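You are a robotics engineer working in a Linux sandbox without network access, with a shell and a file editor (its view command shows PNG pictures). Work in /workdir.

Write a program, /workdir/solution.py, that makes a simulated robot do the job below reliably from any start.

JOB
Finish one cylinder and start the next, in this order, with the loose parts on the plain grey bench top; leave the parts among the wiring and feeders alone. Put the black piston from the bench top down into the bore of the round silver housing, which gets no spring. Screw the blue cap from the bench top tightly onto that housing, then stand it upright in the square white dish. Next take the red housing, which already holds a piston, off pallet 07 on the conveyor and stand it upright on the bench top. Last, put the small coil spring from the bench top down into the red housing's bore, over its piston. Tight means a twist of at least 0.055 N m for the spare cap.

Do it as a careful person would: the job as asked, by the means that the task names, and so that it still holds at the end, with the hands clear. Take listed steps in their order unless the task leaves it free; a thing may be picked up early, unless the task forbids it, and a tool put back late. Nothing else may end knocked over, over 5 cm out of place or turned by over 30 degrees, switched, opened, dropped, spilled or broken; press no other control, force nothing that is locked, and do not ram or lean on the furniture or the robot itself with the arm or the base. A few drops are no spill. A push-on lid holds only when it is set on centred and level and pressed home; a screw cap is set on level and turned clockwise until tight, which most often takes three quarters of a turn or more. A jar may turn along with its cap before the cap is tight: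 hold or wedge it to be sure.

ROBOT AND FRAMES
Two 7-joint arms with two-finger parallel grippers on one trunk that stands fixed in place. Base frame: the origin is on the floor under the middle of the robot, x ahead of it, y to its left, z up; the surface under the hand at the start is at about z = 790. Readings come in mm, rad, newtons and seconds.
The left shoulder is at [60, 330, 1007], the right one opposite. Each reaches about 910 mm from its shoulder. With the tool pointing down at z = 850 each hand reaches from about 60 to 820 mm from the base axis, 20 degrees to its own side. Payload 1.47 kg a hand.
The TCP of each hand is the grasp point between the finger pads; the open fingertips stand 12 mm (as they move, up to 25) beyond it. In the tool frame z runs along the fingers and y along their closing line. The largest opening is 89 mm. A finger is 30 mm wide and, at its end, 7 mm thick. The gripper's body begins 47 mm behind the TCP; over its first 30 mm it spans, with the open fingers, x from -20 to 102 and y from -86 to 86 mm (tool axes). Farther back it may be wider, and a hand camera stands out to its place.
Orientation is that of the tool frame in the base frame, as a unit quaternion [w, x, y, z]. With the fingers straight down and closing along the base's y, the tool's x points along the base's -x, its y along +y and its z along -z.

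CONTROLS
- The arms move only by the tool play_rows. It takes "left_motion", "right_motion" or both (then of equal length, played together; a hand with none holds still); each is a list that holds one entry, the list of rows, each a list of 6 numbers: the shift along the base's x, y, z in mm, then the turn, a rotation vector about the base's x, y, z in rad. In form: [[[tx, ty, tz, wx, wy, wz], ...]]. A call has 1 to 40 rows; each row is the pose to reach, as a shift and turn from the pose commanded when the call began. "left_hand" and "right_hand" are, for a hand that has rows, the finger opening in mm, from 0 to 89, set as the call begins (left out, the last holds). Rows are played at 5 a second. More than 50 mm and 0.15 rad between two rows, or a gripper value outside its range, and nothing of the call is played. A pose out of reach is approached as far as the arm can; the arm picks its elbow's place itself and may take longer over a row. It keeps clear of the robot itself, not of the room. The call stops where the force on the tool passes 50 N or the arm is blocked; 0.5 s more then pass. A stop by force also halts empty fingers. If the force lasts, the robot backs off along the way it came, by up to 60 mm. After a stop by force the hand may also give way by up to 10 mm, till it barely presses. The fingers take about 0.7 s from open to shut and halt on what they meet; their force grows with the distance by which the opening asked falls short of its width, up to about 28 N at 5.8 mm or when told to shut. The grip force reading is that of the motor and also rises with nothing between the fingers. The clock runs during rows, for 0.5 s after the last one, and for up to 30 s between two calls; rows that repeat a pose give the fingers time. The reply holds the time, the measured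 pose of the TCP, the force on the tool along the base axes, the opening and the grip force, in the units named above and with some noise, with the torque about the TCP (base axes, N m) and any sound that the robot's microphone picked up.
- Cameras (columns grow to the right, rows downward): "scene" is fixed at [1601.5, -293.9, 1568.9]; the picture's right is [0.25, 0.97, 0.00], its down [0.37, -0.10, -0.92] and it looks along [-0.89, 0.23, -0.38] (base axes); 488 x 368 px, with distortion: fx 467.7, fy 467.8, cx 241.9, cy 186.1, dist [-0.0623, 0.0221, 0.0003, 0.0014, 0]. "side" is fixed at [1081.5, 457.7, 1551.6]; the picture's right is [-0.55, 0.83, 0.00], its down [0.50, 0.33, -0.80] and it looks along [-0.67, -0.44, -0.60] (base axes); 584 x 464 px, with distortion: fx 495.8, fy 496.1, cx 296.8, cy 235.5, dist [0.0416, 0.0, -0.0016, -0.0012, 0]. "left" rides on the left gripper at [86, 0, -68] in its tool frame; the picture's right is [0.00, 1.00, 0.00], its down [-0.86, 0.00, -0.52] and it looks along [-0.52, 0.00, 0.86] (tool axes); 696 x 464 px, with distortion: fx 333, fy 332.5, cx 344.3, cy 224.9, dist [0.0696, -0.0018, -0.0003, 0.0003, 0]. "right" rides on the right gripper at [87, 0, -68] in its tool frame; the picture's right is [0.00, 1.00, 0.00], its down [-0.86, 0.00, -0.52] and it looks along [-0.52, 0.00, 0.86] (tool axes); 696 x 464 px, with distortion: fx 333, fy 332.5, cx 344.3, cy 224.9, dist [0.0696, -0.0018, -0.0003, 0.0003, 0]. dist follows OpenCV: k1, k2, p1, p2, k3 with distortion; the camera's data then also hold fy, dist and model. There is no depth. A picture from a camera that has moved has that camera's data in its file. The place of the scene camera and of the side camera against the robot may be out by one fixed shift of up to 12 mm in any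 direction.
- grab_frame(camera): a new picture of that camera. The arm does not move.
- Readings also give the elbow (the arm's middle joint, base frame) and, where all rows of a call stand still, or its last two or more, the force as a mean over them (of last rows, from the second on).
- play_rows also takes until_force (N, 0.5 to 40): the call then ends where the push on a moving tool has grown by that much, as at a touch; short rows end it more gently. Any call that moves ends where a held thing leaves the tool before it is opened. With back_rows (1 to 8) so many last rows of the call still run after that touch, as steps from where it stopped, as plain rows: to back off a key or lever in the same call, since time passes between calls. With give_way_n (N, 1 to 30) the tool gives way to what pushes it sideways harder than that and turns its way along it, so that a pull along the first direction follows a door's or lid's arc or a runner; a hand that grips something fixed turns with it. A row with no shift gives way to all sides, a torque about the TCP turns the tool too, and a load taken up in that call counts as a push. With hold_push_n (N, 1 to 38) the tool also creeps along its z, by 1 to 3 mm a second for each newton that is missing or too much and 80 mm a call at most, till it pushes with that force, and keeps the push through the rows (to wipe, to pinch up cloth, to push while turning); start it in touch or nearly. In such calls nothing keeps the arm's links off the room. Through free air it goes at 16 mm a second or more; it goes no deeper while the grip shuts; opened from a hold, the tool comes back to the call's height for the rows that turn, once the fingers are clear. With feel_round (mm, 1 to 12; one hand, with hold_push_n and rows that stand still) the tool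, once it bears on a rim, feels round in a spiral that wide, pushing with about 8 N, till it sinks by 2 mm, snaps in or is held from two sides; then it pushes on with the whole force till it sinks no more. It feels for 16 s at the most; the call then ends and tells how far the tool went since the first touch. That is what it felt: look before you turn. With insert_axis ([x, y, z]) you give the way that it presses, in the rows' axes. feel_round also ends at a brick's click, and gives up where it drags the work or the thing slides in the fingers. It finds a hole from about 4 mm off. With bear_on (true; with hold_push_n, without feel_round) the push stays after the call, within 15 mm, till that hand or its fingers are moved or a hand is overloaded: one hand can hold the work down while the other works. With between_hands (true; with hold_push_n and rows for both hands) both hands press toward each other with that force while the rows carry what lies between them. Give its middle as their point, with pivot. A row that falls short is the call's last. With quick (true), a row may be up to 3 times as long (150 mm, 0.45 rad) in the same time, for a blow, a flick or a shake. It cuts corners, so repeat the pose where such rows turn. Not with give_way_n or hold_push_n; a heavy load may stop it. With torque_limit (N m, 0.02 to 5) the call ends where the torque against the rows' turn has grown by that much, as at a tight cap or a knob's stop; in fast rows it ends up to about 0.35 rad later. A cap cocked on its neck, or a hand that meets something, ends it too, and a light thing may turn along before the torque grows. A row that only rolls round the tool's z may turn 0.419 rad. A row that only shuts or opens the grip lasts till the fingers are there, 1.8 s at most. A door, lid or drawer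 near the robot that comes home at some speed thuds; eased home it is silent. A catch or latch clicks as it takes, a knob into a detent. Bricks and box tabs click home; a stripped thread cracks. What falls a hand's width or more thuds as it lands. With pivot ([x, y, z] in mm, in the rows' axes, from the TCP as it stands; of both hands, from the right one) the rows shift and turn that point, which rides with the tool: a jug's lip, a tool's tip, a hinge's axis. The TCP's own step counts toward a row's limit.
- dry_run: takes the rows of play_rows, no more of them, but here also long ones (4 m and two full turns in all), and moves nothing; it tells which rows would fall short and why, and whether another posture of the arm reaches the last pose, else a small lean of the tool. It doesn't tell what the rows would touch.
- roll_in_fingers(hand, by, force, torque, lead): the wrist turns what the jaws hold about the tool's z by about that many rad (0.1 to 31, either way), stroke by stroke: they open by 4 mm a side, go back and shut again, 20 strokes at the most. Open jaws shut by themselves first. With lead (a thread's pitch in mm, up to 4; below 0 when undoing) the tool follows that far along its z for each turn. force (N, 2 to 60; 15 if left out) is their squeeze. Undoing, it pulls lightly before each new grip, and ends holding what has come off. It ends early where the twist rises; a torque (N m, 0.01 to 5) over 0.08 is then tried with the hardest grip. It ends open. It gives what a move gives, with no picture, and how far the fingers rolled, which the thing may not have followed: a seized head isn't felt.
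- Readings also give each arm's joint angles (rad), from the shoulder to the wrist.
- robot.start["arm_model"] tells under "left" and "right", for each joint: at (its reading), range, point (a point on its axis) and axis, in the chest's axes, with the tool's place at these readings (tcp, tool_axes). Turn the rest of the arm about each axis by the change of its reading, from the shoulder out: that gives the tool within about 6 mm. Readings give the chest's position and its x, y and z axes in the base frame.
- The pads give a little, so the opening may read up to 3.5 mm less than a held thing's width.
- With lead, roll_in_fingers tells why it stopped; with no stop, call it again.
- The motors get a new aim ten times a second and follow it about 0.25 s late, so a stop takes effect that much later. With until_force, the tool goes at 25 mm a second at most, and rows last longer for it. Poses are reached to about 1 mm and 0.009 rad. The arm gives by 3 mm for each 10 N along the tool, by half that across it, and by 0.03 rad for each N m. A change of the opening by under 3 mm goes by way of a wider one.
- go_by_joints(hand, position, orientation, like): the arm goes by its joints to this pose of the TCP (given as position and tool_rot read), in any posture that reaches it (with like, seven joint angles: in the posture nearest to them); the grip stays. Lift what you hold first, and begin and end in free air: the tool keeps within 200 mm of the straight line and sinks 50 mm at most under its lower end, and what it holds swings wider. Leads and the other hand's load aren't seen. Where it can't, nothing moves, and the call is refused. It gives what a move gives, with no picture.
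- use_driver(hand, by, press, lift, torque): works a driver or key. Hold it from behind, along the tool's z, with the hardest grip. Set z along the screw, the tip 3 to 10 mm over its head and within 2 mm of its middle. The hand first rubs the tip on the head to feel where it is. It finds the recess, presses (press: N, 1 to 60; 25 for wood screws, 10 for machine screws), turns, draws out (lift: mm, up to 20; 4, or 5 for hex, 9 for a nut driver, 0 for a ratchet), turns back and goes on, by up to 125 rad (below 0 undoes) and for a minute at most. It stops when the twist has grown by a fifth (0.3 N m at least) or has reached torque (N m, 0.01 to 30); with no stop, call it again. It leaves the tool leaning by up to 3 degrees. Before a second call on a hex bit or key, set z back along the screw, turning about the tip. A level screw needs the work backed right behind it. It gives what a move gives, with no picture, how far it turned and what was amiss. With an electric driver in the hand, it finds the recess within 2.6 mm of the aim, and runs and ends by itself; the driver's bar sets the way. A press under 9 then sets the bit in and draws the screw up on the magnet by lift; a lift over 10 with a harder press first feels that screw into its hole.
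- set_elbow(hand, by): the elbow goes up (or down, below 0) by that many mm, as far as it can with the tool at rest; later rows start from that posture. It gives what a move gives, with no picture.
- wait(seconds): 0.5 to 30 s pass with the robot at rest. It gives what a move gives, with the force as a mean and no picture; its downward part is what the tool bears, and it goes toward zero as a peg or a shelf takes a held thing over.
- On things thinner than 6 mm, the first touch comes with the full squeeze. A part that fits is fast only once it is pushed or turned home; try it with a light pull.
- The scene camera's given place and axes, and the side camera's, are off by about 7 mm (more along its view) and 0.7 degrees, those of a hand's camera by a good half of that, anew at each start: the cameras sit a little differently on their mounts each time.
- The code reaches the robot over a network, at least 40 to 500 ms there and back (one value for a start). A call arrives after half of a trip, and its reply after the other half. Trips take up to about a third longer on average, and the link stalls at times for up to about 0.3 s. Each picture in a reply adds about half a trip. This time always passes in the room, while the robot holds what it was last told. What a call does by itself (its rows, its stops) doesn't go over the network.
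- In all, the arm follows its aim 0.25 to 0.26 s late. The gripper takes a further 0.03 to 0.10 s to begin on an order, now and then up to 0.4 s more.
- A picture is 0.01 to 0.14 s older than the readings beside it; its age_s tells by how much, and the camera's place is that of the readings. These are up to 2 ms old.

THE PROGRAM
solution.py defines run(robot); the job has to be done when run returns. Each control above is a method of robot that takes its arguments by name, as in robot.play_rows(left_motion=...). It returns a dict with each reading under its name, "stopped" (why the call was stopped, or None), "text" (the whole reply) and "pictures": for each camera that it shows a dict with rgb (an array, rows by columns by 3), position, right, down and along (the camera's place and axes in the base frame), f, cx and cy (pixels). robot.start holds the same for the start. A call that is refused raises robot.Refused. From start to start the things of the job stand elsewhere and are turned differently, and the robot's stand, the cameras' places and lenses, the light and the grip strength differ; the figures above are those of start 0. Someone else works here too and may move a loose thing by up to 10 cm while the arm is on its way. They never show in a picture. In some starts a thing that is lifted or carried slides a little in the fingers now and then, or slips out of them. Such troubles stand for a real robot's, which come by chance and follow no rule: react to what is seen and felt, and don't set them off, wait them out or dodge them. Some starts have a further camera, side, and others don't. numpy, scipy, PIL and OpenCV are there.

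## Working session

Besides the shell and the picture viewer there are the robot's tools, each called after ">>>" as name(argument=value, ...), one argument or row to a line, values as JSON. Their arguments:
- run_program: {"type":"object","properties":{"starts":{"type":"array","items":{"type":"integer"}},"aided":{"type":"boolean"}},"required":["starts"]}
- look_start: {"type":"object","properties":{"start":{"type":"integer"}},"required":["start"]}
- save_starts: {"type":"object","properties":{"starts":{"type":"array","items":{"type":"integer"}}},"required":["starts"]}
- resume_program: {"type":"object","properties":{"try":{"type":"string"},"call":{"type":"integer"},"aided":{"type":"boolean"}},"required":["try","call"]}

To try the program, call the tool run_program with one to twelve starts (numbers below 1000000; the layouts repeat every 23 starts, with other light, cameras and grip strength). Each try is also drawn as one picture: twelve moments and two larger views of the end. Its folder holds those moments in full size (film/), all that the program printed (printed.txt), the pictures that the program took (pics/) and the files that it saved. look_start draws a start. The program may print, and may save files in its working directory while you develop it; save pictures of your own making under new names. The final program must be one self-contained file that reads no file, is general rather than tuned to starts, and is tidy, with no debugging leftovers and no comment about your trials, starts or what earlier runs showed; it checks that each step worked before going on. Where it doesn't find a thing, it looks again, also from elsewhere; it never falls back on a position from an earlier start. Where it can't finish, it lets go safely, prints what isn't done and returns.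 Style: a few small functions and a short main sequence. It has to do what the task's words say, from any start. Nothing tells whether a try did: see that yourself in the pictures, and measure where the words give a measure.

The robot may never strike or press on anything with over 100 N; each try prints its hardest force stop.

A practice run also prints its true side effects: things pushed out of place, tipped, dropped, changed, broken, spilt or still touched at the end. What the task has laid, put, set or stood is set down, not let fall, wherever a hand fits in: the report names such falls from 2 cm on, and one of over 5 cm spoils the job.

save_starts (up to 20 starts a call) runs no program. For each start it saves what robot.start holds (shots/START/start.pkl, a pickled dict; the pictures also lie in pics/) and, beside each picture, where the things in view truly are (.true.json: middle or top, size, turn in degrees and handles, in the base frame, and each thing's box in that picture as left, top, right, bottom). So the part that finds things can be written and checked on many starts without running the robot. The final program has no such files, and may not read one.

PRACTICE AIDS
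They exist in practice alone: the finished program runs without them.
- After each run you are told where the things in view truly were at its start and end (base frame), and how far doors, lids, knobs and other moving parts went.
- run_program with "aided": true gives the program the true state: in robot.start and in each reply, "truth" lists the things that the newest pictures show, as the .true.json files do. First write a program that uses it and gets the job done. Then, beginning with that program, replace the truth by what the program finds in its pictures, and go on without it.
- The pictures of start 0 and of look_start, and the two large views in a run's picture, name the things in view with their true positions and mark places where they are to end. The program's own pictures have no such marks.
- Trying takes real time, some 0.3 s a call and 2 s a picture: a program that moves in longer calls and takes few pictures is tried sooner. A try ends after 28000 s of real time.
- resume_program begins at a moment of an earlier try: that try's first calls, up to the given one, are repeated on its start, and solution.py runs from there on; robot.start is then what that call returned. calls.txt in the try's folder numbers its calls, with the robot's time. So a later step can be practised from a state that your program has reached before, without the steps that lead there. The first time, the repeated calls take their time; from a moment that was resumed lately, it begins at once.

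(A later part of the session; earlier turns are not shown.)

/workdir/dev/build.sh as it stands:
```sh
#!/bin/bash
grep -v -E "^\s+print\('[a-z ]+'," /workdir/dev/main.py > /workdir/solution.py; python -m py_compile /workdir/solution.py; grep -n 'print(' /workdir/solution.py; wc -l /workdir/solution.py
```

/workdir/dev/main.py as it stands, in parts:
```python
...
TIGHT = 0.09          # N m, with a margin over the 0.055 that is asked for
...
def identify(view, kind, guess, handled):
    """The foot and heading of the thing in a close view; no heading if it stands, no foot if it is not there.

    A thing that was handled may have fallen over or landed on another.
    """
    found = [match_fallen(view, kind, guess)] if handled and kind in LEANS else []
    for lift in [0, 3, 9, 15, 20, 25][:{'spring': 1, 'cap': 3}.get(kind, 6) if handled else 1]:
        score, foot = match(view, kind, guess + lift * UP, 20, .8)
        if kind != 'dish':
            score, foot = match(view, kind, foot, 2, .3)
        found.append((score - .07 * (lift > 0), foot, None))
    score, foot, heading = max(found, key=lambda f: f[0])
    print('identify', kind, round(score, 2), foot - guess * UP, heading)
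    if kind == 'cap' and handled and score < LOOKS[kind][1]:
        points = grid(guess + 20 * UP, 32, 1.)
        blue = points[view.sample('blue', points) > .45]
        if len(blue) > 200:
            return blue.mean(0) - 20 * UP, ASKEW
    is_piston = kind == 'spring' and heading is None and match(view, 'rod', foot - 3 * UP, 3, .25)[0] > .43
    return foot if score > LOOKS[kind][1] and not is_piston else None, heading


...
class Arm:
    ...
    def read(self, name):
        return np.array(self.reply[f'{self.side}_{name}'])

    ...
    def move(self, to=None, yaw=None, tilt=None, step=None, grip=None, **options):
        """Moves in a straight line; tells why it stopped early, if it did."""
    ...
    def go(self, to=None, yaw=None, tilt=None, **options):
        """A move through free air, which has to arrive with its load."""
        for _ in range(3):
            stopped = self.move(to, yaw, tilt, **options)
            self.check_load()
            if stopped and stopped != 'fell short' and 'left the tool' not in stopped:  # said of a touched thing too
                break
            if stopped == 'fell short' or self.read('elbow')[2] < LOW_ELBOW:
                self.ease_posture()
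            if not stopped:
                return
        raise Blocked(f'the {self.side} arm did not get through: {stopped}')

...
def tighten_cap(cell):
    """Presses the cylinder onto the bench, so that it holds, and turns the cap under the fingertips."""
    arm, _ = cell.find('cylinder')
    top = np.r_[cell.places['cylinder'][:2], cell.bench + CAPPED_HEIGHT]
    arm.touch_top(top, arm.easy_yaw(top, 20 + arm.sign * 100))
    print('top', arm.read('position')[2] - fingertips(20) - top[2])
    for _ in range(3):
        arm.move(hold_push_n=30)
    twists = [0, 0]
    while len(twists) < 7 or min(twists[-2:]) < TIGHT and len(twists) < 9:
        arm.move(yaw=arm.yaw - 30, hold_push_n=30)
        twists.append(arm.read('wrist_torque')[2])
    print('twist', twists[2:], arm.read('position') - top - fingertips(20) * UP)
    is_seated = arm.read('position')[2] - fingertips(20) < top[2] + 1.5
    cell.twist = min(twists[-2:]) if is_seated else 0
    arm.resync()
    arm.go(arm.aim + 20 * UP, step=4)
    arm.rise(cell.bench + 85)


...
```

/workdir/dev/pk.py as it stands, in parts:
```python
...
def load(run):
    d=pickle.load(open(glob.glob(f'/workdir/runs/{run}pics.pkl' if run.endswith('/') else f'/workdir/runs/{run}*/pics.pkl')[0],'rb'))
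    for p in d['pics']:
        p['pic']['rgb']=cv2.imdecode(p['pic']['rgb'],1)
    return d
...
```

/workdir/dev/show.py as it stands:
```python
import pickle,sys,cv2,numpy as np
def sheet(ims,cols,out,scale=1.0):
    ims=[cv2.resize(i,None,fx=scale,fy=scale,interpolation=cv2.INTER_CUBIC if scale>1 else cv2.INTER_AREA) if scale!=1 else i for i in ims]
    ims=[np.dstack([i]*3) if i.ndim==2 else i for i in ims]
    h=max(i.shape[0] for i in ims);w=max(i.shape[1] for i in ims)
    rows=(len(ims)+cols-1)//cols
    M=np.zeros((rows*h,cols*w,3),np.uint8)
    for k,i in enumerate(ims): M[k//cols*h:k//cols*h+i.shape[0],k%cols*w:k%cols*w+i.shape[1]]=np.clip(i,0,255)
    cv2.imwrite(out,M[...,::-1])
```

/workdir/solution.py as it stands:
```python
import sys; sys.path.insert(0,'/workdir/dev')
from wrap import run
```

View /workdir/v/a.png

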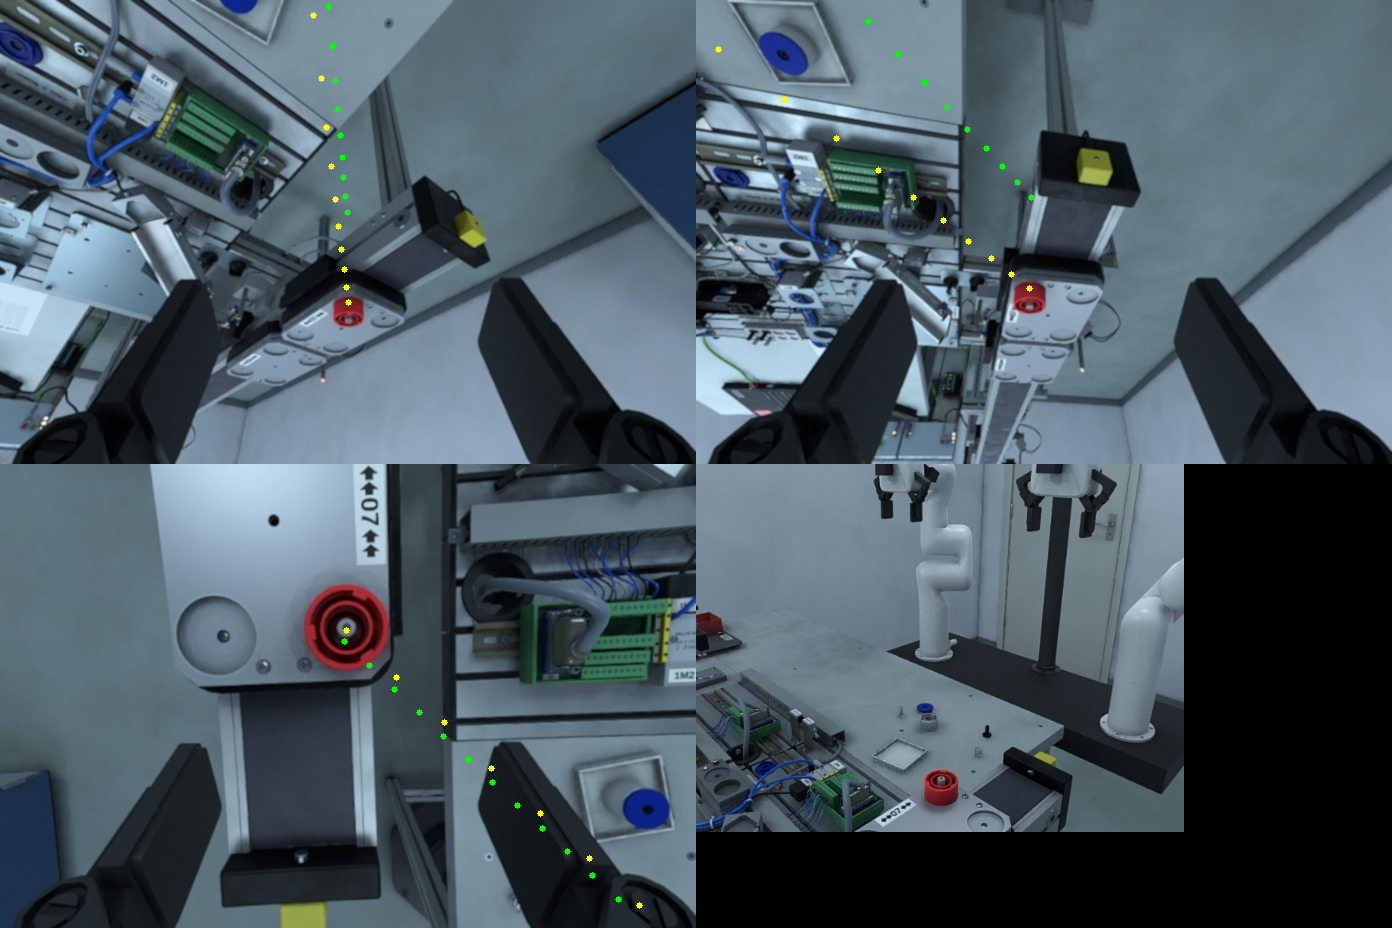

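```bash
cd /workdir; cp dev/main.py dev/main_052.py; python - <<'P'
p='/workdir/dev/main.py';s=open(p).read()
def rep(a,b):
    global s
    assert s.count(a)==1,a
    s=s.replace(a,b)
rep("""    for lift in [0, 3, 9, 15, 20, 25][:{'spring': 1, 'cap': 3}.get(kind, 6) if handled else 1]:
""","""    lifts = {'spring': [0], 'cap': [0, 3, 9]}.get(kind, [0, 3, 9, 15, 20, 25])      # heights it may rest at
    for lift in lifts if handled else [0]:
""")
rep("""    twists = [0, 0]
    while len(twists) < 7 or min(twists[-2:]) < TIGHT and len(twists) < 9:
        arm.move(yaw=arm.yaw - 30, hold_push_n=30)
        twists.append(arm.read('wrist_torque')[2])
    print('twist', twists[2:], """,
"""    twists = []
    for stroke in range(1, 8):
        arm.move(yaw=arm.yaw - 30, hold_push_n=30)
        twists.append(arm.read('wrist_torque')[2])
        if stroke >= 5 and min(twists[-2:]) >= TIGHT:
            break
    print('twist', twists, """)
rep("""            if stopped and stopped != 'fell short' and 'left the tool' not in stopped:  # said of a touched thing too
                break
""","""            if stopped and stopped != 'fell short' and 'left the tool' not in stopped:
                break
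""")
open(p,'w').write(s)
P
dev/build.sh; awk 'length>125' solution.py; grep -n -i -E "trial|start [0-9]|debug|truth|open\(|pickle" solution.py; python -m pyflakes solution.py 2>&1 | head; cp solution.py dev/solution_v5.py
```

```text
888:            print(f'{step.__name__}: {trouble}')
890:            print(f'{step.__name__}: {reason}')
899:            print('Not done: ' + ', '.join(step.__name__ for step, _ in STEPS[number:]))
903 /workdir/solution.py
        is_true = all(match(view, kind, foot + 18 * direction(heading + s), 1, .4, heading)[0] < score / 2 for s in (-90, 90))
python3.13: No module named pyflakes
```

>>> run_program(
  starts=[400,401,402,403,404,405,406,407,408,409,410,411],
)

```text
start 400: the program ran to its end; ended at 416 s after 235 calls; force stops 0; side effects: none; picture: runs/053_start400/film.png
truly, at the start (base frame, mm): large piston middle [330.0, -188.0, 802.0], turned 145.0 degrees; housing silver top [551.0, 74.0, 793.0], turned -90.0 degrees; large-bore housing middle [551.0, 74.0, 802.0], turned -168.0 degrees; weighing dish top [358.0, -93.0, 793.0], turned -105.0 degrees; large-bore housing middle [792.0, 413.0, 973.0], turned -100.0 degrees; assembly bench top top [480.0, -350.0, 790.0], turned -90.0 degrees; coil spring middle [603.0, 24.0, 798.0], turned 8.0 degrees; housing red top [792.0, 413.0, 964.0], turned -90.0 degrees; spare cap middle [450.0, 30.0, 794.0], turned -90.0 degrees
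truly, at the end (base frame, mm): large piston middle [358.0, -92.0, 808.0], turned -72.0 degrees; housing silver top [358.0, -91.0, 796.0], turned 17.0 degrees; large-bore housing middle [358.0, -91.0, 805.0], turned -61.0 degrees; weighing dish top [358.0, -93.0, 793.0], turned -105.0 degrees; large-bore housing middle [450.0, 80.0, 802.0], turned -137.0 degrees; assembly bench top top [480.0, -350.0, 790.0], turned -90.0 degrees; coil spring middle [450.0, 80.0, 805.0], turned 1.0 degrees; housing red top [450.0, 80.0, 793.0], turned -127.0 degrees
truly, parts that move: gauge plunger slides from 0 (shut) to 55 (open) mm: -0 at the start, -0 to -0 on the way, -0 at the end; spring slide slides from 0 (shut) to 80 (open) mm: 0 at the start, 0 to 0 on the way, 0 at the end; conveyor clamp knob turns from 0 (shut) to 180 (open) degrees: 0 at the start, 0 to 0 on the way, 0 at the end; clamp link slides from -5 (shut) to 5 (open) mm: 0 at the start, 0 to 0 on the way, 0 at the end; plate clamp knob turns from 0 (shut) to 180 (open) degrees: 0 at the start, 0 to 0 on the way, 0 at the end; near limit switch slides from 0 (shut) to 4 (open) mm: -0 at the start, -0 to -0 on the way, -0 at the end
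insert_piston: the piston slipped out of the fingers

start 401: the program ran to its end; ended at 313 s after 206 calls; force stops 0; side effects: none; picture: runs/053_start401/film.png
truly, at the start (base frame, mm): large piston middle [384.0, 154.0, 802.0], turned 65.0 degrees; housing silver top [448.0, 42.0, 793.0], turned -169.0 degrees; large-bore housing middle [448.0, 42.0, 802.0], turned 113.0 degrees; weighing dish top [566.0, 81.0, 793.0], turned 10.0 degrees; large-bore housing middle [742.0, 363.0, 973.0], turned -100.0 degrees; assembly bench top top [430.0, -400.0, 790.0], turned -90.0 degrees; coil spring middle [454.0, 188.0, 798.0], turned -41.0 degrees; housing red top [742.0, 363.0, 964.0], turned -90.0 degrees; spare cap middle [400.0, -20.0, 794.0], turned -90.0 degrees; small piston middle [460.0, -37.0, 802.0], turned -90.0 degrees; near limit switch middle [600.0, 398.0, 939.0], slid to -0.0 (shut 0.0, open 4.0)
truly, at the end (base frame, mm): large piston middle [568.0, 82.0, 808.0], turned -170.0 degrees; housing silver top [568.0, 81.0, 796.0], turned -36.0 degrees; large-bore housing middle [568.0, 81.0, 805.0], turned -114.0 degrees; weighing dish top [566.0, 81.0, 793.0], turned 10.0 degrees; large-bore housing middle [426.0, 84.0, 802.0], turned -137.0 degrees; assembly bench top top [430.0, -400.0, 790.0], turned -90.0 degrees; coil spring middle [427.0, 84.0, 805.0], turned -52.0 degrees; housing red top [426.0, 84.0, 793.0], turned -127.0 degrees; near limit switch middle [600.0, 398.0, 939.0], slid to -0.0 (shut 0.0, open 4.0)
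truly, parts that move: near limit switch slides from 0 (shut) to 4 (open) mm: -0 at the start, -0 to -0 on the way, -0 at the end; gauge plunger slides from 0 (shut) to 55 (open) mm: -0 at the start, -0 to -0 on the way, -0 at the end; spring slide slides from 0 (shut) to 80 (open) mm: 0 at the start, 0 to 0 on the way, 0 at the end; clamp link slides from -5 (shut) to 5 (open) mm: 0 at the start, 0 to 0 on the way, 0 at the end; conveyor clamp knob turns from 0 (shut) to 180 (open) degrees: 0 at the start, 0 to 0 on the way, 0 at the end

start 402: the program ran to its end; ended at 345 s after 206 calls; force stops 0; side effects: none; picture: runs/053_start402/film.png
truly, at the start (base frame, mm): large piston middle [248.0, 246.0, 802.0], turned 140.0 degrees; housing silver top [572.0, -51.0, 793.0], turned 155.0 degrees; large-bore housing middle [572.0, -51.0, 802.0], turned 77.0 degrees; weighing dish top [480.0, 212.0, 793.0], turned -65.0 degrees; large-bore housing middle [742.0, 413.0, 973.0], turned -100.0 degrees; assembly bench top top [430.0, -350.0, 790.0], turned -90.0 degrees; coil spring middle [274.0, -20.0, 798.0], turned 60.0 degrees; housing red top [742.0, 413.0, 964.0], turned -90.0 degrees
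truly, at the end (base frame, mm): large piston middle [480.0, 213.0, 808.0], turned -121.0 degrees; housing silver top [480.0, 213.0, 796.0], turned 7.0 degrees; large-bore housing middle [480.0, 213.0, 805.0], turned -71.0 degrees; weighing dish top [480.0, 212.0, 793.0], turned -65.0 degrees; large-bore housing middle [418.0, 81.0, 802.0], turned -141.0 degrees; assembly bench top top [430.0, -350.0, 790.0], turned -90.0 degrees; coil spring middle [418.0, 81.0, 805.0], turned 88.0 degrees; housing red top [418.0, 81.0, 793.0], turned -131.0 degrees; near limit switch middle [600.0, 448.0, 939.0], slid to -0.0 (shut 0.0, open 4.0); spare cap middle [480.0, 213.0, 818.0], turned 12.0 degrees
truly, parts that move: near limit switch slides from 0 (shut) to 4 (open) mm: -0 at the start, -0 to -0 on the way, -0 at the end; gauge plunger slides from 0 (shut) to 55 (open) mm: -0 at the start, -0 to -0 on the way, -0 at the end; spring slide slides from 0 (shut) to 80 (open) mm: 0 at the start, 0 to 0 on the way, 0 at the end; conveyor clamp knob turns from 0 (shut) to 180 (open) degrees: 0 at the start, 0 to 0 on the way, 0 at the end; clamp link slides from -5 (shut) to 5 (open) mm: 0 at the start, 0 to 0 on the way, 0 at the end; plate clamp knob turns from 0 (shut) to 180 (open) degrees: 0 at the start, 0 to 0 on the way, 0 at the end

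start 403: the program ran to its end; ended at 366 s after 207 calls; force stops 0; side effects: none; picture: runs/053_start403/film.png
truly, at the start (base frame, mm): large piston middle [263.0, 165.0, 802.0], turned 44.0 degrees; housing silver top [373.0, 167.0, 793.0], turned 84.0 degrees; large-bore housing middle [373.0, 167.0, 802.0], turned 6.0 degrees; weighing dish top [341.0, -146.0, 793.0], turned 159.0 degrees; large-bore housing middle [692.0, 363.0, 973.0], turned -100.0 degrees; assembly bench top top [380.0, -400.0, 790.0], turned -90.0 degrees; coil spring middle [264.0, 26.0, 798.0], turned -83.0 degrees; housing red top [692.0, 363.0, 964.0], turned -90.0 degrees; weighing dish middle [341.0, -146.0, 795.0], turned 159.0 degrees; spare cap middle [350.0, -20.0, 794.0], turned -90.0 degrees; small piston middle [410.0, -232.0, 802.0], turned -90.0 degrees
truly, at the end (base frame, mm): large piston middle [341.0, -146.0, 808.0], turned 89.0 degrees; housing silver top [342.0, -146.0, 796.0], turned 142.0 degrees; large-bore housing middle [342.0, -146.0, 805.0], turned 64.0 degrees; weighing dish top [341.0, -146.0, 793.0], turned 159.0 degrees; large-bore housing middle [449.0, 93.0, 802.0], turned -134.0 degrees; assembly bench top top [380.0, -400.0, 790.0], turned -90.0 degrees; coil spring middle [450.0, 93.0, 805.0], turned -60.0 degrees; housing red top [449.0, 93.0, 793.0], turned -124.0 degrees; small piston middle [410.0, -232.0, 802.0], turned -90.0 degrees; spare cap middle [342.0, -146.0, 818.0], turned -96.0 degrees; weighing dish middle [341.0, -146.0, 795.0], turned 159.0 degrees
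truly, parts that move: gauge plunger slides from 0 (shut) to 55 (open) mm: -0 at the start, -0 to -0 on the way, -0 at the end; spring slide slides from 0 (shut) to 80 (open) mm: 0 at the start, 0 to 0 on the way, 0 at the end; conveyor clamp knob turns from 0 (shut) to 180 (open) degrees: 0 at the start, 0 to 0 on the way, 0 at the end; clamp link slides from -5 (shut) to 5 (open) mm: 0 at the start, 0 to 0 on the way, 0 at the end; plate clamp knob turns from 0 (shut) to 180 (open) degrees: 0 at the start, 0 to 0 on the way, 0 at the end; near limit switch slides from 0 (shut) to 4 (open) mm: -0 at the start, -0 to -0 on the way, -0 at the end

start 404: the program ran to its end; ended at 382 s after 217 calls; force stops 0; side effects: none; picture: runs/053_start404/film.png
truly, at the start (base frame, mm): large piston middle [256.0, -63.0, 802.0], turned 168.0 degrees; housing silver top [261.0, 186.0, 793.0], turned -5.0 degrees; large-bore housing middle [261.0, 186.0, 802.0], turned -83.0 degrees; weighing dish top [472.0, 125.0, 793.0], turned 77.0 degrees; large-bore housing middle [742.0, 413.0, 973.0], turned -100.0 degrees; assembly bench top top [430.0, -350.0, 790.0], turned -90.0 degrees; coil spring middle [291.0, 9.0, 798.0], turned -90.0 degrees; housing red top [742.0, 413.0, 964.0], turned -90.0 degrees; small piston middle [413.0, -70.0, 802.0], turned -90.0 degrees; spare cap middle [400.0, 30.0, 794.0], turned -90.0 degrees
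truly, at the end (base frame, mm): large piston middle [472.0, 125.0, 808.0], turned -27.0 degrees; housing silver top [472.0, 125.0, 796.0], turned -157.0 degrees; large-bore housing middle [472.0, 125.0, 805.0], turned 125.0 degrees; weighing dish top [472.0, 125.0, 793.0], turned 77.0 degrees; large-bore housing middle [373.0, 57.0, 802.0], turned -145.0 degrees; assembly bench top top [430.0, -350.0, 790.0], turned -90.0 degrees; housing red top [373.0, 57.0, 793.0], turned -135.0 degrees; near limit switch middle [600.0, 448.0, 939.0], slid to -0.0 (shut 0.0, open 4.0)
truly, parts that move: gauge plunger slides from 0 (shut) to 55 (open) mm: -0 at the start, -0 to -0 on the way, -0 at the end; spring slide slides from 0 (shut) to 80 (open) mm: 0 at the start, 0 to 0 on the way, 0 at the end; conveyor clamp knob turns from 0 (shut) to 180 (open) degrees: 0 at the start, 0 to 0 on the way, 0 at the end; clamp link slides from -5 (shut) to 5 (open) mm: 0 at the start, 0 to 0 on the way, 0 at the end; plate clamp knob turns from 0 (shut) to 180 (open) degrees: 0 at the start, 0 to 0 on the way, 0 at the end; near limit switch slides from 0 (shut) to 4 (open) mm: -0 at the start, -0 to -0 on the way, -0 at the end

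start 405: the program ran to its end; ended at 397 s after 217 calls; force stops 0; side effects: none; picture: runs/053_start405/film.png
truly, at the start (base frame, mm): large piston middle [447.0, -91.0, 802.0], turned -69.0 degrees; housing silver top [383.0, 182.0, 793.0], turned 96.0 degrees; large-bore housing middle [383.0, 182.0, 802.0], turned 18.0 degrees; weighing dish top [370.0, -300.0, 793.0], turned 111.0 degrees; large-bore housing middle [742.0, 313.0, 973.0], turned -100.0 degrees; assembly bench top top [430.0, -450.0, 790.0], turned -90.0 degrees; coil spring middle [473.0, 151.0, 798.0], turned 137.0 degrees; housing red top [742.0, 313.0, 964.0], turned -90.0 degrees
truly, at the end (base frame, mm): large piston middle [370.0, -300.0, 808.0], turned -175.0 degrees; housing silver top [370.0, -300.0, 796.0], turned -103.0 degrees; large-bore housing middle [370.0, -300.0, 805.0], turned 179.0 degrees; weighing dish top [370.0, -300.0, 793.0], turned 111.0 degrees; large-bore housing middle [440.0, 71.0, 802.0], turned -133.0 degrees; assembly bench top top [430.0, -450.0, 790.0], turned -90.0 degrees; coil spring middle [440.0, 71.0, 805.0], turned 178.0 degrees; housing red top [440.0, 71.0, 793.0], turned -123.0 degrees; spare cap middle [370.0, -300.0, 818.0], turned 96.0 degrees; weighing dish middle [370.0, -300.0, 795.0], turned 111.0 degrees; small piston middle [460.0, -244.0, 802.0], turned -90.0 degrees
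truly, parts that move: gauge plunger slides from 0 (shut) to 55 (open) mm: -0 at the start, -0 to -0 on the way, -0 at the end; spring slide slides from 0 (shut) to 80 (open) mm: 0 at the start, 0 to 0 on the way, 0 at the end; conveyor clamp knob turns from 0 (shut) to 180 (open) degrees: 0 at the start, 0 to 0 on the way, 0 at the end; clamp link slides from -5 (shut) to 5 (open) mm: 0 at the start, 0 to 0 on the way, 0 at the end; plate clamp knob turns from 0 (shut) to 180 (open) degrees: 0 at the start, 0 to 0 on the way, 0 at the end; near limit switch slides from 0 (shut) to 4 (open) mm: -0 at the start, -0 to -0 on the way, -0 at the end

start 406: the program ran to its end; ended at 332 s after 204 calls; force stops 0; side effects: none; picture: runs/053_start406/film.png
truly, at the start (base frame, mm): large piston middle [564.0, -21.0, 802.0], turned -36.0 degrees; housing silver top [329.0, -72.0, 793.0], turned -161.0 degrees; large-bore housing middle [329.0, -72.0, 802.0], turned 121.0 degrees; weighing dish top [472.0, -138.0, 793.0], turned 90.0 degrees; large-bore housing middle [742.0, 313.0, 973.0], turned -100.0 degrees; assembly bench top top [430.0, -450.0, 790.0], turned -90.0 degrees; coil spring middle [592.0, 39.0, 798.0], turned 84.0 degrees; housing red top [742.0, 313.0, 964.0], turned -90.0 degrees; near limit switch middle [600.0, 348.0, 939.0], slid to -0.0 (shut 0.0, open 4.0); spare cap middle [400.0, -70.0, 794.0], turned -90.0 degrees; small piston middle [460.0, -212.0, 802.0], turned -90.0 degrees; weighing dish middle [472.0, -138.0, 795.0], turned 90.0 degrees
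truly, at the end (base frame, mm): large piston middle [472.0, -138.0, 808.0], turned 176.0 degrees; housing silver top [472.0, -138.0, 796.0], turned 46.0 degrees; large-bore housing middle [472.0, -138.0, 805.0], turned -32.0 degrees; weighing dish top [472.0, -138.0, 793.0], turned 90.0 degrees; large-bore housing middle [451.0, 80.0, 802.0], turned -132.0 degrees; assembly bench top top [430.0, -450.0, 790.0], turned -90.0 degrees; coil spring middle [451.0, 80.0, 805.0], turned 135.0 degrees; housing red top [451.0, 80.0, 793.0], turned -122.0 degrees; near limit switch middle [600.0, 348.0, 939.0], slid to -0.0 (shut 0.0, open 4.0); small piston middle [460.0, -212.0, 802.0], turned -90.0 degrees
truly, parts that move: near limit switch slides from 0 (shut) to 4 (open) mm: -0 at the start, -0 to -0 on the way, -0 at the end; gauge plunger slides from 0 (shut) to 55 (open) mm: -0 at the start, -0 to -0 on the way, -0 at the end; spring slide slides from 0 (shut) to 80 (open) mm: 0 at the start, 0 to 0 on the way, 0 at the end; conveyor clamp knob turns from 0 (shut) to 180 (open) degrees: 0 at the start, 0 to 0 on the way, 0 at the end; clamp link slides from -5 (shut) to 5 (open) mm: 0 at the start, 0 to 0 on the way, 0 at the end; plate clamp knob turns from 0 (shut) to 180 (open) degrees: 0 at the start, 0 to 0 on the way, 0 at the end

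start 407: the program ran to its end; ended at 306 s after 200 calls; force stops 0; side effects: none; picture: runs/053_start407/film.png
truly, at the start (base frame, mm): large piston middle [470.0, 3.0, 802.0], turned -113.0 degrees; housing silver top [259.0, 90.0, 793.0], turned -76.0 degrees; large-bore housing middle [259.0, 90.0, 802.0], turned -154.0 degrees; weighing dish top [523.0, -165.0, 793.0], turned 81.0 degrees; large-bore housing middle [742.0, 413.0, 973.0], turned -100.0 degrees; assembly bench top top [430.0, -350.0, 790.0], turned -90.0 degrees; coil spring middle [416.0, 188.0, 798.0], turned 14.0 degrees; housing red top [742.0, 413.0, 964.0], turned -90.0 degrees; near limit switch middle [600.0, 448.0, 939.0], slid to -0.0 (shut 0.0, open 4.0)
truly, at the end (base frame, mm): large piston middle [522.0, -167.0, 808.0], turned -7.0 degrees; housing silver top [522.0, -167.0, 796.0], turned -1.0 degrees; large-bore housing middle [522.0, -167.0, 805.0], turned -79.0 degrees; weighing dish top [523.0, -165.0, 793.0], turned 81.0 degrees; large-bore housing middle [425.0, 90.0, 802.0], turned -139.0 degrees; assembly bench top top [430.0, -350.0, 790.0], turned -90.0 degrees; coil spring middle [425.0, 90.0, 805.0], turned -2.0 degrees; housing red top [425.0, 90.0, 793.0], turned -129.0 degrees; near limit switch middle [600.0, 448.0, 939.0], slid to -0.0 (shut 0.0, open 4.0)
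truly, parts that move: near limit switch slides from 0 (shut) to 4 (open) mm: -0 at the start, -0 to -0 on the way, -0 at the end; spring slide slides from 0 (shut) to 80 (open) mm: 0 at the start, 0 to 0 on the way, 0 at the end; gauge plunger slides from 0 (shut) to 55 (open) mm: -0 at the start, -0 to -0 on the way, -0 at the end; conveyor clamp knob turns from 0 (shut) to 180 (open) degrees: 0 at the start, 0 to 0 on the way, 0 at the end; clamp link slides from -5 (shut) to 5 (open) mm: 0 at the start, 0 to 0 on the way, 0 at the end; plate clamp knob turns from 0 (shut) to 180 (open) degrees: 0 at the start, 0 to 0 on the way, 0 at the end

start 408: the program ran to its end; ended at 399 s after 221 calls; force stops 0; side effects: none; picture: runs/053_start408/film.png
truly, at the start (base frame, mm): large piston middle [346.0, 47.0, 802.0], turned 142.0 degrees; housing silver top [489.0, 218.0, 793.0], turned 122.0 degrees; large-bore housing middle [489.0, 218.0, 802.0], turned 44.0 degrees; weighing dish top [385.0, -136.0, 793.0], turned -110.0 degrees; large-bore housing middle [742.0, 413.0, 973.0], turned -100.0 degrees; assembly bench top top [430.0, -350.0, 790.0], turned -90.0 degrees; coil spring middle [615.0, 203.0, 798.0], turned 153.0 degrees; housing red top [742.0, 413.0, 964.0], turned -90.0 degrees; spare cap middle [400.0, 30.0, 794.0], turned -90.0 degrees; weighing dish middle [385.0, -136.0, 795.0], turned -110.0 degrees; small piston middle [460.0, -102.0, 802.0], turned -90.0 degrees
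truly, at the end (base frame, mm): large piston middle [385.0, -136.0, 808.0], turned -86.0 degrees; housing silver top [386.0, -136.0, 796.0], turned 159.0 degrees; large-bore housing middle [386.0, -136.0, 805.0], turned 81.0 degrees; weighing dish top [385.0, -136.0, 793.0], turned -110.0 degrees; large-bore housing middle [424.0, 98.0, 802.0], turned -137.0 degrees; assembly bench top top [430.0, -350.0, 790.0], turned -90.0 degrees; coil spring middle [423.0, 98.0, 805.0], turned 67.0 degrees; housing red top [424.0, 98.0, 793.0], turned -127.0 degrees; spare cap middle [386.0, -136.0, 818.0], turned -27.0 degrees
truly, parts that move: gauge plunger slides from 0 (shut) to 55 (open) mm: -0 at the start, -0 to -0 on the way, -0 at the end; spring slide slides from 0 (shut) to 80 (open) mm: 0 at the start, 0 to 0 on the way, 0 at the end; conveyor clamp knob turns from 0 (shut) to 180 (open) degrees: 0 at the start, 0 to 0 on the way, 0 at the end; clamp link slides from -5 (shut) to 5 (open) mm: 0 at the start, 0 to 0 on the way, 0 at the end; plate clamp knob turns from 0 (shut) to 180 (open) degrees: 0 at the start, 0 to 0 on the way, 0 at the end; near limit switch slides from 0 (shut) to 4 (open) mm: -0 at the start, -0 to -0 on the way, -0 at the end

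start 409: the program ran to its end; ended at 360 s after 212 calls; force stops 0; side effects: none; picture: runs/053_start409/film.png
truly, at the start (base frame, mm): large piston middle [499.0, -48.0, 802.0], turned 10.0 degrees; housing silver top [384.0, -199.0, 793.0], turned 127.0 degrees; large-bore housing middle [384.0, -199.0, 802.0], turned 49.0 degrees; weighing dish top [595.0, 96.0, 793.0], turned 126.0 degrees; large-bore housing middle [792.0, 363.0, 973.0], turned -100.0 degrees; assembly bench top top [480.0, -400.0, 790.0], turned -90.0 degrees; coil spring middle [522.0, 1.0, 798.0], turned -118.0 degrees; housing red top [792.0, 363.0, 964.0], turned -90.0 degrees
truly, at the end (base frame, mm): large piston middle [596.0, 96.0, 808.0], turned -66.0 degrees; housing silver top [596.0, 96.0, 796.0], turned -8.0 degrees; large-bore housing middle [596.0, 96.0, 805.0], turned -86.0 degrees; weighing dish top [595.0, 96.0, 793.0], turned 126.0 degrees; large-bore housing middle [451.0, 79.0, 802.0], turned -135.0 degrees; assembly bench top top [480.0, -400.0, 790.0], turned -90.0 degrees; coil spring middle [451.0, 79.0, 805.0], turned 173.0 degrees; housing red top [451.0, 79.0, 793.0], turned -125.0 degrees; near limit switch middle [650.0, 398.0, 939.0], slid to -0.0 (shut 0.0, open 4.0)
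truly, parts that move: near limit switch slides from 0 (shut) to 4 (open) mm: -0 at the start, -0 to -0 on the way, -0 at the end; gauge plunger slides from 0 (shut) to 55 (open) mm: -0 at the start, -0 to -0 on the way, -0 at the end; clamp link slides from -5 (shut) to 5 (open) mm: 0 at the start, 0 to 0 on the way, 0 at the end; conveyor clamp knob turns from 0 (shut) to 180 (open) degrees: 0 at the start, 0 to 0 on the way, 0 at the end

start 410: the program ran to its end; ended at 342 s after 201 calls; force stops 0; side effects: none; picture: runs/053_start410/film.png
truly, at the start (base frame, mm): large piston middle [388.0, 176.0, 802.0], turned 52.0 degrees; housing silver top [470.0, 234.0, 793.0], turned -93.0 degrees; large-bore housing middle [470.0, 234.0, 802.0], turned -171.0 degrees; weighing dish top [548.0, 6.0, 793.0], turned -165.0 degrees; large-bore housing middle [742.0, 363.0, 973.0], turned -100.0 degrees; assembly bench top top [430.0, -400.0, 790.0], turned -90.0 degrees; coil spring middle [544.0, 114.0, 798.0], turned 175.0 degrees; housing red top [742.0, 363.0, 964.0], turned -90.0 degrees; near limit switch middle [600.0, 398.0, 939.0], slid to -0.0 (shut 0.0, open 4.0)
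truly, at the end (base frame, mm): large piston middle [549.0, 6.0, 808.0], turned 134.0 degrees; housing silver top [549.0, 6.0, 796.0], turned -19.0 degrees; large-bore housing middle [549.0, 6.0, 805.0], turned -97.0 degrees; weighing dish top [548.0, 6.0, 793.0], turned -165.0 degrees; large-bore housing middle [434.0, 95.0, 802.0], turned -135.0 degrees; assembly bench top top [430.0, -400.0, 790.0], turned -90.0 degrees; coil spring middle [435.0, 94.0, 805.0], turned 166.0 degrees; housing red top [434.0, 95.0, 793.0], turned -125.0 degrees; near limit switch middle [600.0, 398.0, 939.0], slid to -0.0 (shut 0.0, open 4.0)
truly, parts that move: near limit switch slides from 0 (shut) to 4 (open) mm: -0 at the start, -0 to -0 on the way, -0 at the end; gauge plunger slides from 0 (shut) to 55 (open) mm: -0 at the start, -0 to -0 on the way, -0 at the end; spring slide slides from 0 (shut) to 80 (open) mm: 0 at the start, 0 to 0 on the way, 0 at the end; conveyor clamp knob turns from 0 (shut) to 180 (open) degrees: 0 at the start, 0 to 0 on the way, 0 at the end; clamp link slides from -5 (shut) to 5 (open) mm: 0 at the start, 0 to 0 on the way, 0 at the end; plate clamp knob turns from 0 (shut) to 180 (open) degrees: 0 at the start, 0 to 0 on the way, 0 at the end

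start 411: the program ran to its end; ended at 562 s after 319 calls; force stops 0; side effects: none; picture: runs/053_start411/film.png
truly, at the start (base frame, mm): large piston middle [227.0, 116.0, 802.0], turned 53.0 degrees; housing silver top [215.0, 47.0, 793.0], turned 3.0 degrees; large-bore housing middle [215.0, 47.0, 802.0], turned -75.0 degrees; weighing dish top [486.0, -207.0, 793.0], turned -152.0 degrees; large-bore housing middle [692.0, 363.0, 973.0], turned -100.0 degrees; assembly bench top top [380.0, -400.0, 790.0], turned -90.0 degrees; coil spring middle [395.0, 73.0, 798.0], turned 167.0 degrees; housing red top [692.0, 363.0, 964.0], turned -90.0 degrees; near limit switch middle [550.0, 398.0, 939.0], slid to -0.0 (shut 0.0, open 4.0); spare cap middle [350.0, -20.0, 794.0], turned -90.0 degrees; small piston middle [410.0, -178.0, 802.0], turned -90.0 degrees; weighing dish middle [486.0, -207.0, 795.0], turned -152.0 degrees; small piston middle [692.0, 363.0, 976.0], turned -90.0 degrees
truly, at the end (base frame, mm): large piston middle [487.0, -207.0, 808.0], turned 69.0 degrees; housing silver top [487.0, -207.0, 796.0], turned 41.0 degrees; large-bore housing middle [487.0, -207.0, 805.0], turned -37.0 degrees; weighing dish top [486.0, -207.0, 793.0], turned -152.0 degrees; large-bore housing middle [368.0, -6.0, 802.0], turned -131.0 degrees; assembly bench top top [380.0, -400.0, 790.0], turned -90.0 degrees; coil spring middle [370.0, -6.0, 805.0], turned -23.0 degrees; housing red top [368.0, -6.0, 793.0], turned -121.0 degrees; near limit switch middle [550.0, 398.0, 939.0], slid to -0.0 (shut 0.0, open 4.0); spare cap middle [487.0, -207.0, 818.0], turned -121.0 degrees; small piston middle [410.0, -178.0, 802.0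], turned -90.0 degrees
truly, parts that move: near limit switch slides from 0 (shut) to 4 (open) mm: -0 at the start, -0 to -0 on the way, -0 at the end; gauge plunger slides from 0 (shut) to 55 (open) mm: -0 at the start, -0 to -0 on the way, -0 at the end; spring slide slides from 0 (shut) to 80 (open) mm: 0 at the start, 0 to 0 on the way, 0 at the end; conveyor clamp knob turns from 0 (shut) to 180 (open) degrees: 0 at the start, 0 to 0 on the way, 0 at the end; clamp link slides from -5 (shut) to 5 (open) mm: 0 at the start, 0 to 0 on the way, 0 at the end; plate clamp knob turns from 0 (shut) to 180 (open) degrees: 0 at the start, 0 to 0 on the way, 0 at the end
insert_piston: the fingers missed the piston
insert_spring: the spring slipped out of the fingers
insert_spring: the spring had landed badly
insert_spring: the spring had landed badly
insert_spring: the spring slipped out of the fingers
```

```bash
cd /workdir; python - <<'P'
import sys,glob,json; sys.path.insert(0,'dev')
import numpy as np,cv2
from show import sheet
ims=[]
for s in range(400,412):
    f=sorted(glob.glob(f'runs/053_start{s}/pics/*_left.png')+glob.glob(f'runs/053_start{s}/pics/*_right.png'))[-1]
    im=cv2.imread(f)[...,::-1]
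    r=im[...,0].astype(int)-im[...,1:].max(2)
    m=cv2.GaussianBlur(np.float32(r[:300]>25),(0,0),25)
    y,x=np.unravel_index(m.argmax(),m.shape)
    c=np.pad(im,((80,80),(80,80),(0,0)))[y:y+160,x:x+160].copy()
    c=cv2.resize(c,None,fx=2,fy=2,interpolation=cv2.INTER_CUBIC);cv2.putText(c,str(s),(4,20),0,.7,(255,255,0),2)
    ims.append(c)
sheet(ims,4,'v/a.png')
P
```

```text
(no output)
```

View /workdir/v/a.png

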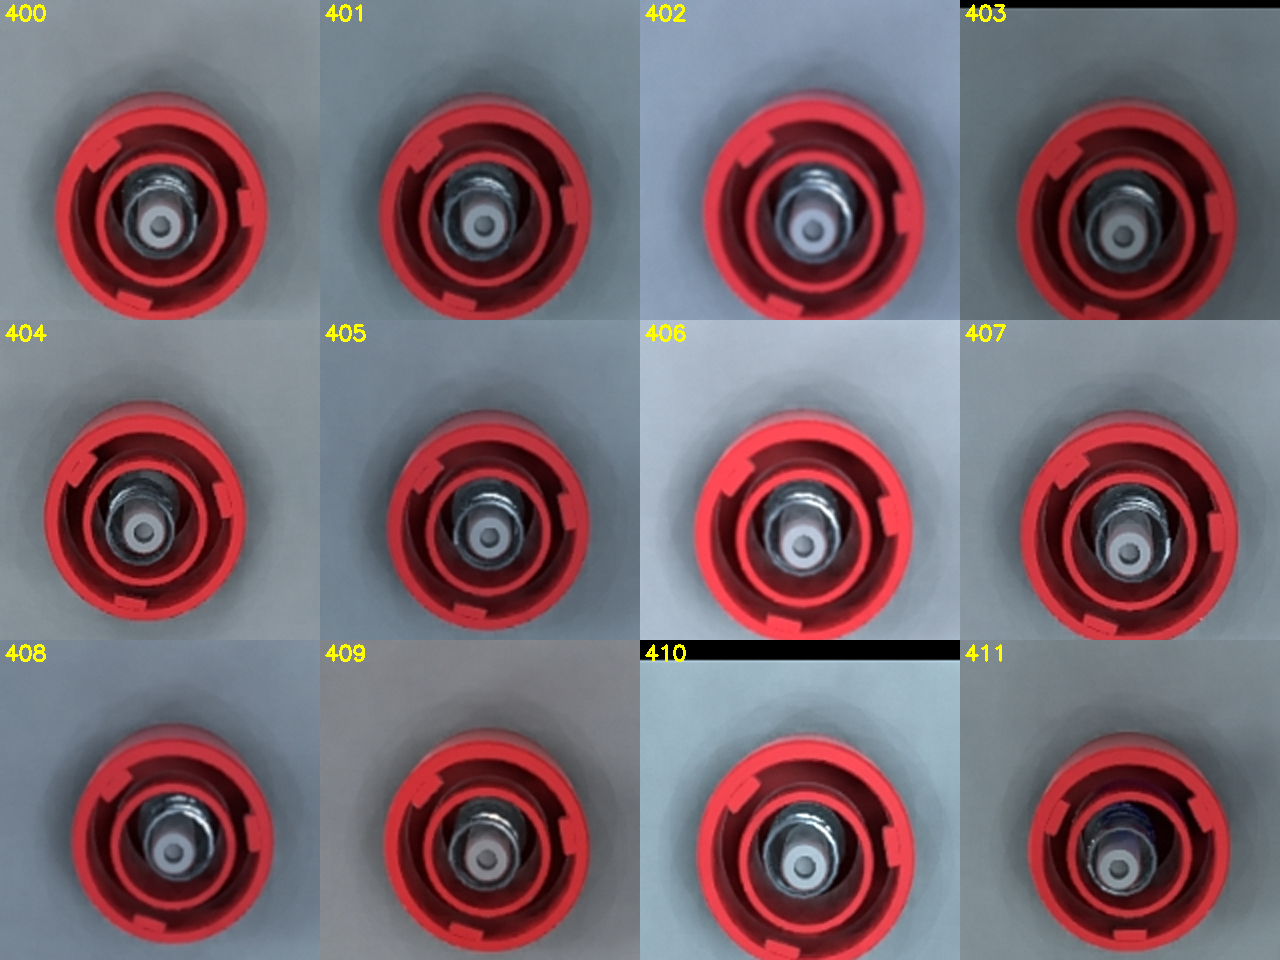

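View /workdir/runs/053_start404/film.png

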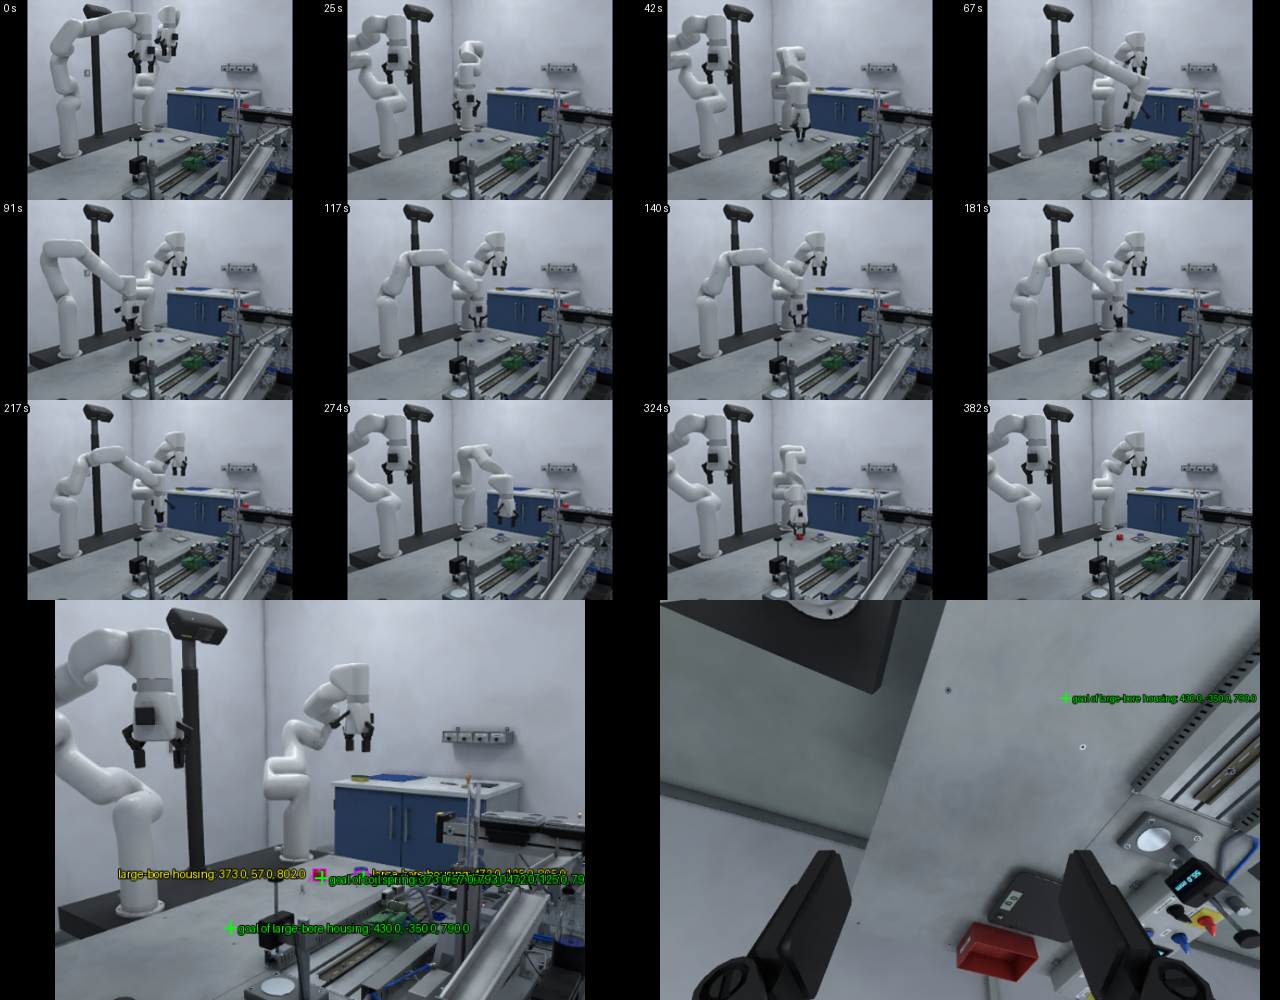

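```bash
cd /workdir; grep -n -m8 "hold_push" runs/053_start404/calls.txt | cut -c1-260; head -3 runs/053_start404/calls.txt | cut -c1-200; python - <<'P'
import sys,glob,json,re; sys.path.insert(0,'dev')
import numpy as np,cv2
from show import sheet
ims=[]
for s in range(400,412):
    best=None
    fs=sorted(glob.glob(f'runs/053_start{s}/pics/*_left.png')+glob.glob(f'runs/053_start{s}/pics/*_right.png'))
    for f in fs:
        im=cv2.imread(f)[...,::-1]
        b=im[...,2].astype(int)-im[...,:2].max(2)
        m=cv2.GaussianBlur(np.float32(b>45),(0,0),25)[:300]
        y,x=np.unravel_index(m.argmax(),m.shape)
        if m.max()>.7 and 250<x<450 and 120<y<290: best=(im,y,x)
    im,y,x=best
    c=np.pad(im,((130,130),(130,130),(0,0)))[y-10:y+250,x:x+260].copy()
    cv2.putText(c,str(s),(4,20),0,.7,(255,255,0),2)
    ims.append(c)
sheet(ims,4,'v/a.png')
P
```

```text
1 2.7 s play_rows
2 5.1 s play_rows
3 5.3 s grab_frame
```

View /workdir/v/a.png

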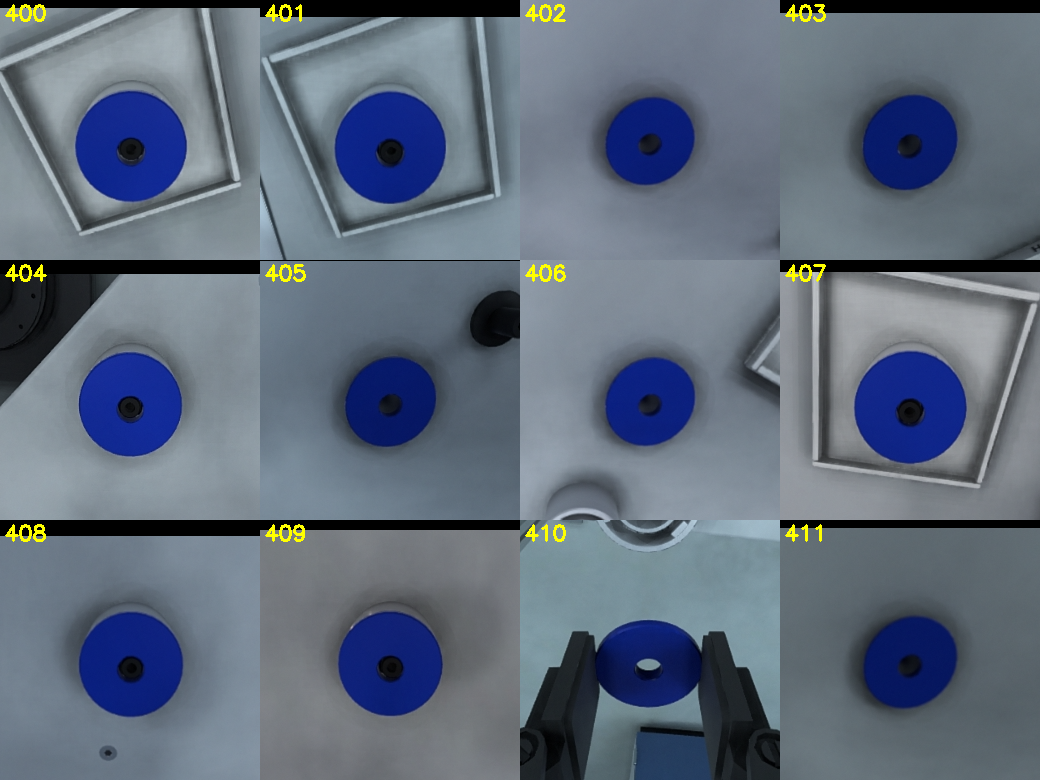

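```bash
cd /workdir; cat runs/053_start402/pics/$(ls runs/053_start402/pics | grep json | tail -1) | head -c 600; echo; ls runs/053_start402/pics | grep png | tr '\n' ' '; cat > dev/dishes.py <<'P'
import sys,glob,json; sys.path.insert(0,'/workdir/dev')
import numpy as np,cv2
from show import sheet
# dish place per layout (start % 23), from the reports
D={9:(358,-93),10:(566,81),11:(480,212),12:(341,-146),13:(472,125),14:(370,-300),15:(472,-138),16:(523,-165),17:(385,-136),18:(595,96),19:(548,6),20:(486,-207),
   1:(606,-42),2:(365,-178),3:(465,-343),4:(228,-92),5:(581,-25),6:(448,-142),7:(540,-240),8:(564,-354)}
ims=[]
for d in sorted(glob.glob(f'/workdir/runs/{sys.argv[1]}_start*')):
    s=int(d.split('start')[-1]);best=None
    if s%23 not in D: print('no dish place for',s);continue
    P=np.r_[D[s%23],810]
    for f in sorted(glob.glob(d+'/pics/*_left.png')+glob.glob(d+'/pics/*_right.png')):
        j=json.load(open(f[:-3]+'json'));q=P-j['position'];z=q@j['along']
        u,v=j['cx']+j['f']*(q@j['right'])/z,j['cy']+j['f']*(q@j['down'])/z
        if 0<z<190 and 250<u<450 and 60<v<280: best=(f,int(u),int(v))
    f,x,y=best;im=cv2.imread(f)[...,::-1]
    c=np.pad(im,((150,150),(150,150),(0,0)))[y:y+300,x:x+300].copy()
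    cv2.putText(c,f'{s} #{f.split("/")[-1][:3]}',(4,290),0,.6,(255,255,0),2);ims.append(c)
sheet(ims,4,'/workdir/v/a.png',.85)
P
python dev/dishes.py 053
```

```text
{"position": [410.8, 51.2, 941.2], "right": [-0.9678, 0.2514, 0.0011], "down": [0.2156, 0.8276, 0.5182], "along": [0.1293, 0.5019, -0.8552], "f": 333.0, "cx": 344.3, "cy": 224.9, "fy": 332.5, "dist": [0.0696, -0.0018, -0.0003, 0.0003, 0], "model": "radial", "age_s": 0.031}
000_left.png 000_right.png 000_scene.png 000_side.png 004_right.png 006_right.png 008_right.png 012_left.png 014_left.png 017_left.png 020_left.png 022_left.png 025_left.png 027_left.png 030_left.png 032_left.png 043_right.png 045_right.png 048_right.png 050_right.png 053_right.png 055_right.png 066_right.png 068_right.png 080_right.png 094_right.png 096_right.png 109_right.png 126_right.png 149_right.png 153_left.png 155_left.png 169_left.png 176_left.png 179_left.png 181_left.png 185_left.png 187_left.png 192_left.png 212_left.png 214_left.png 217_left.png 230_left.png 241_left.png 
```

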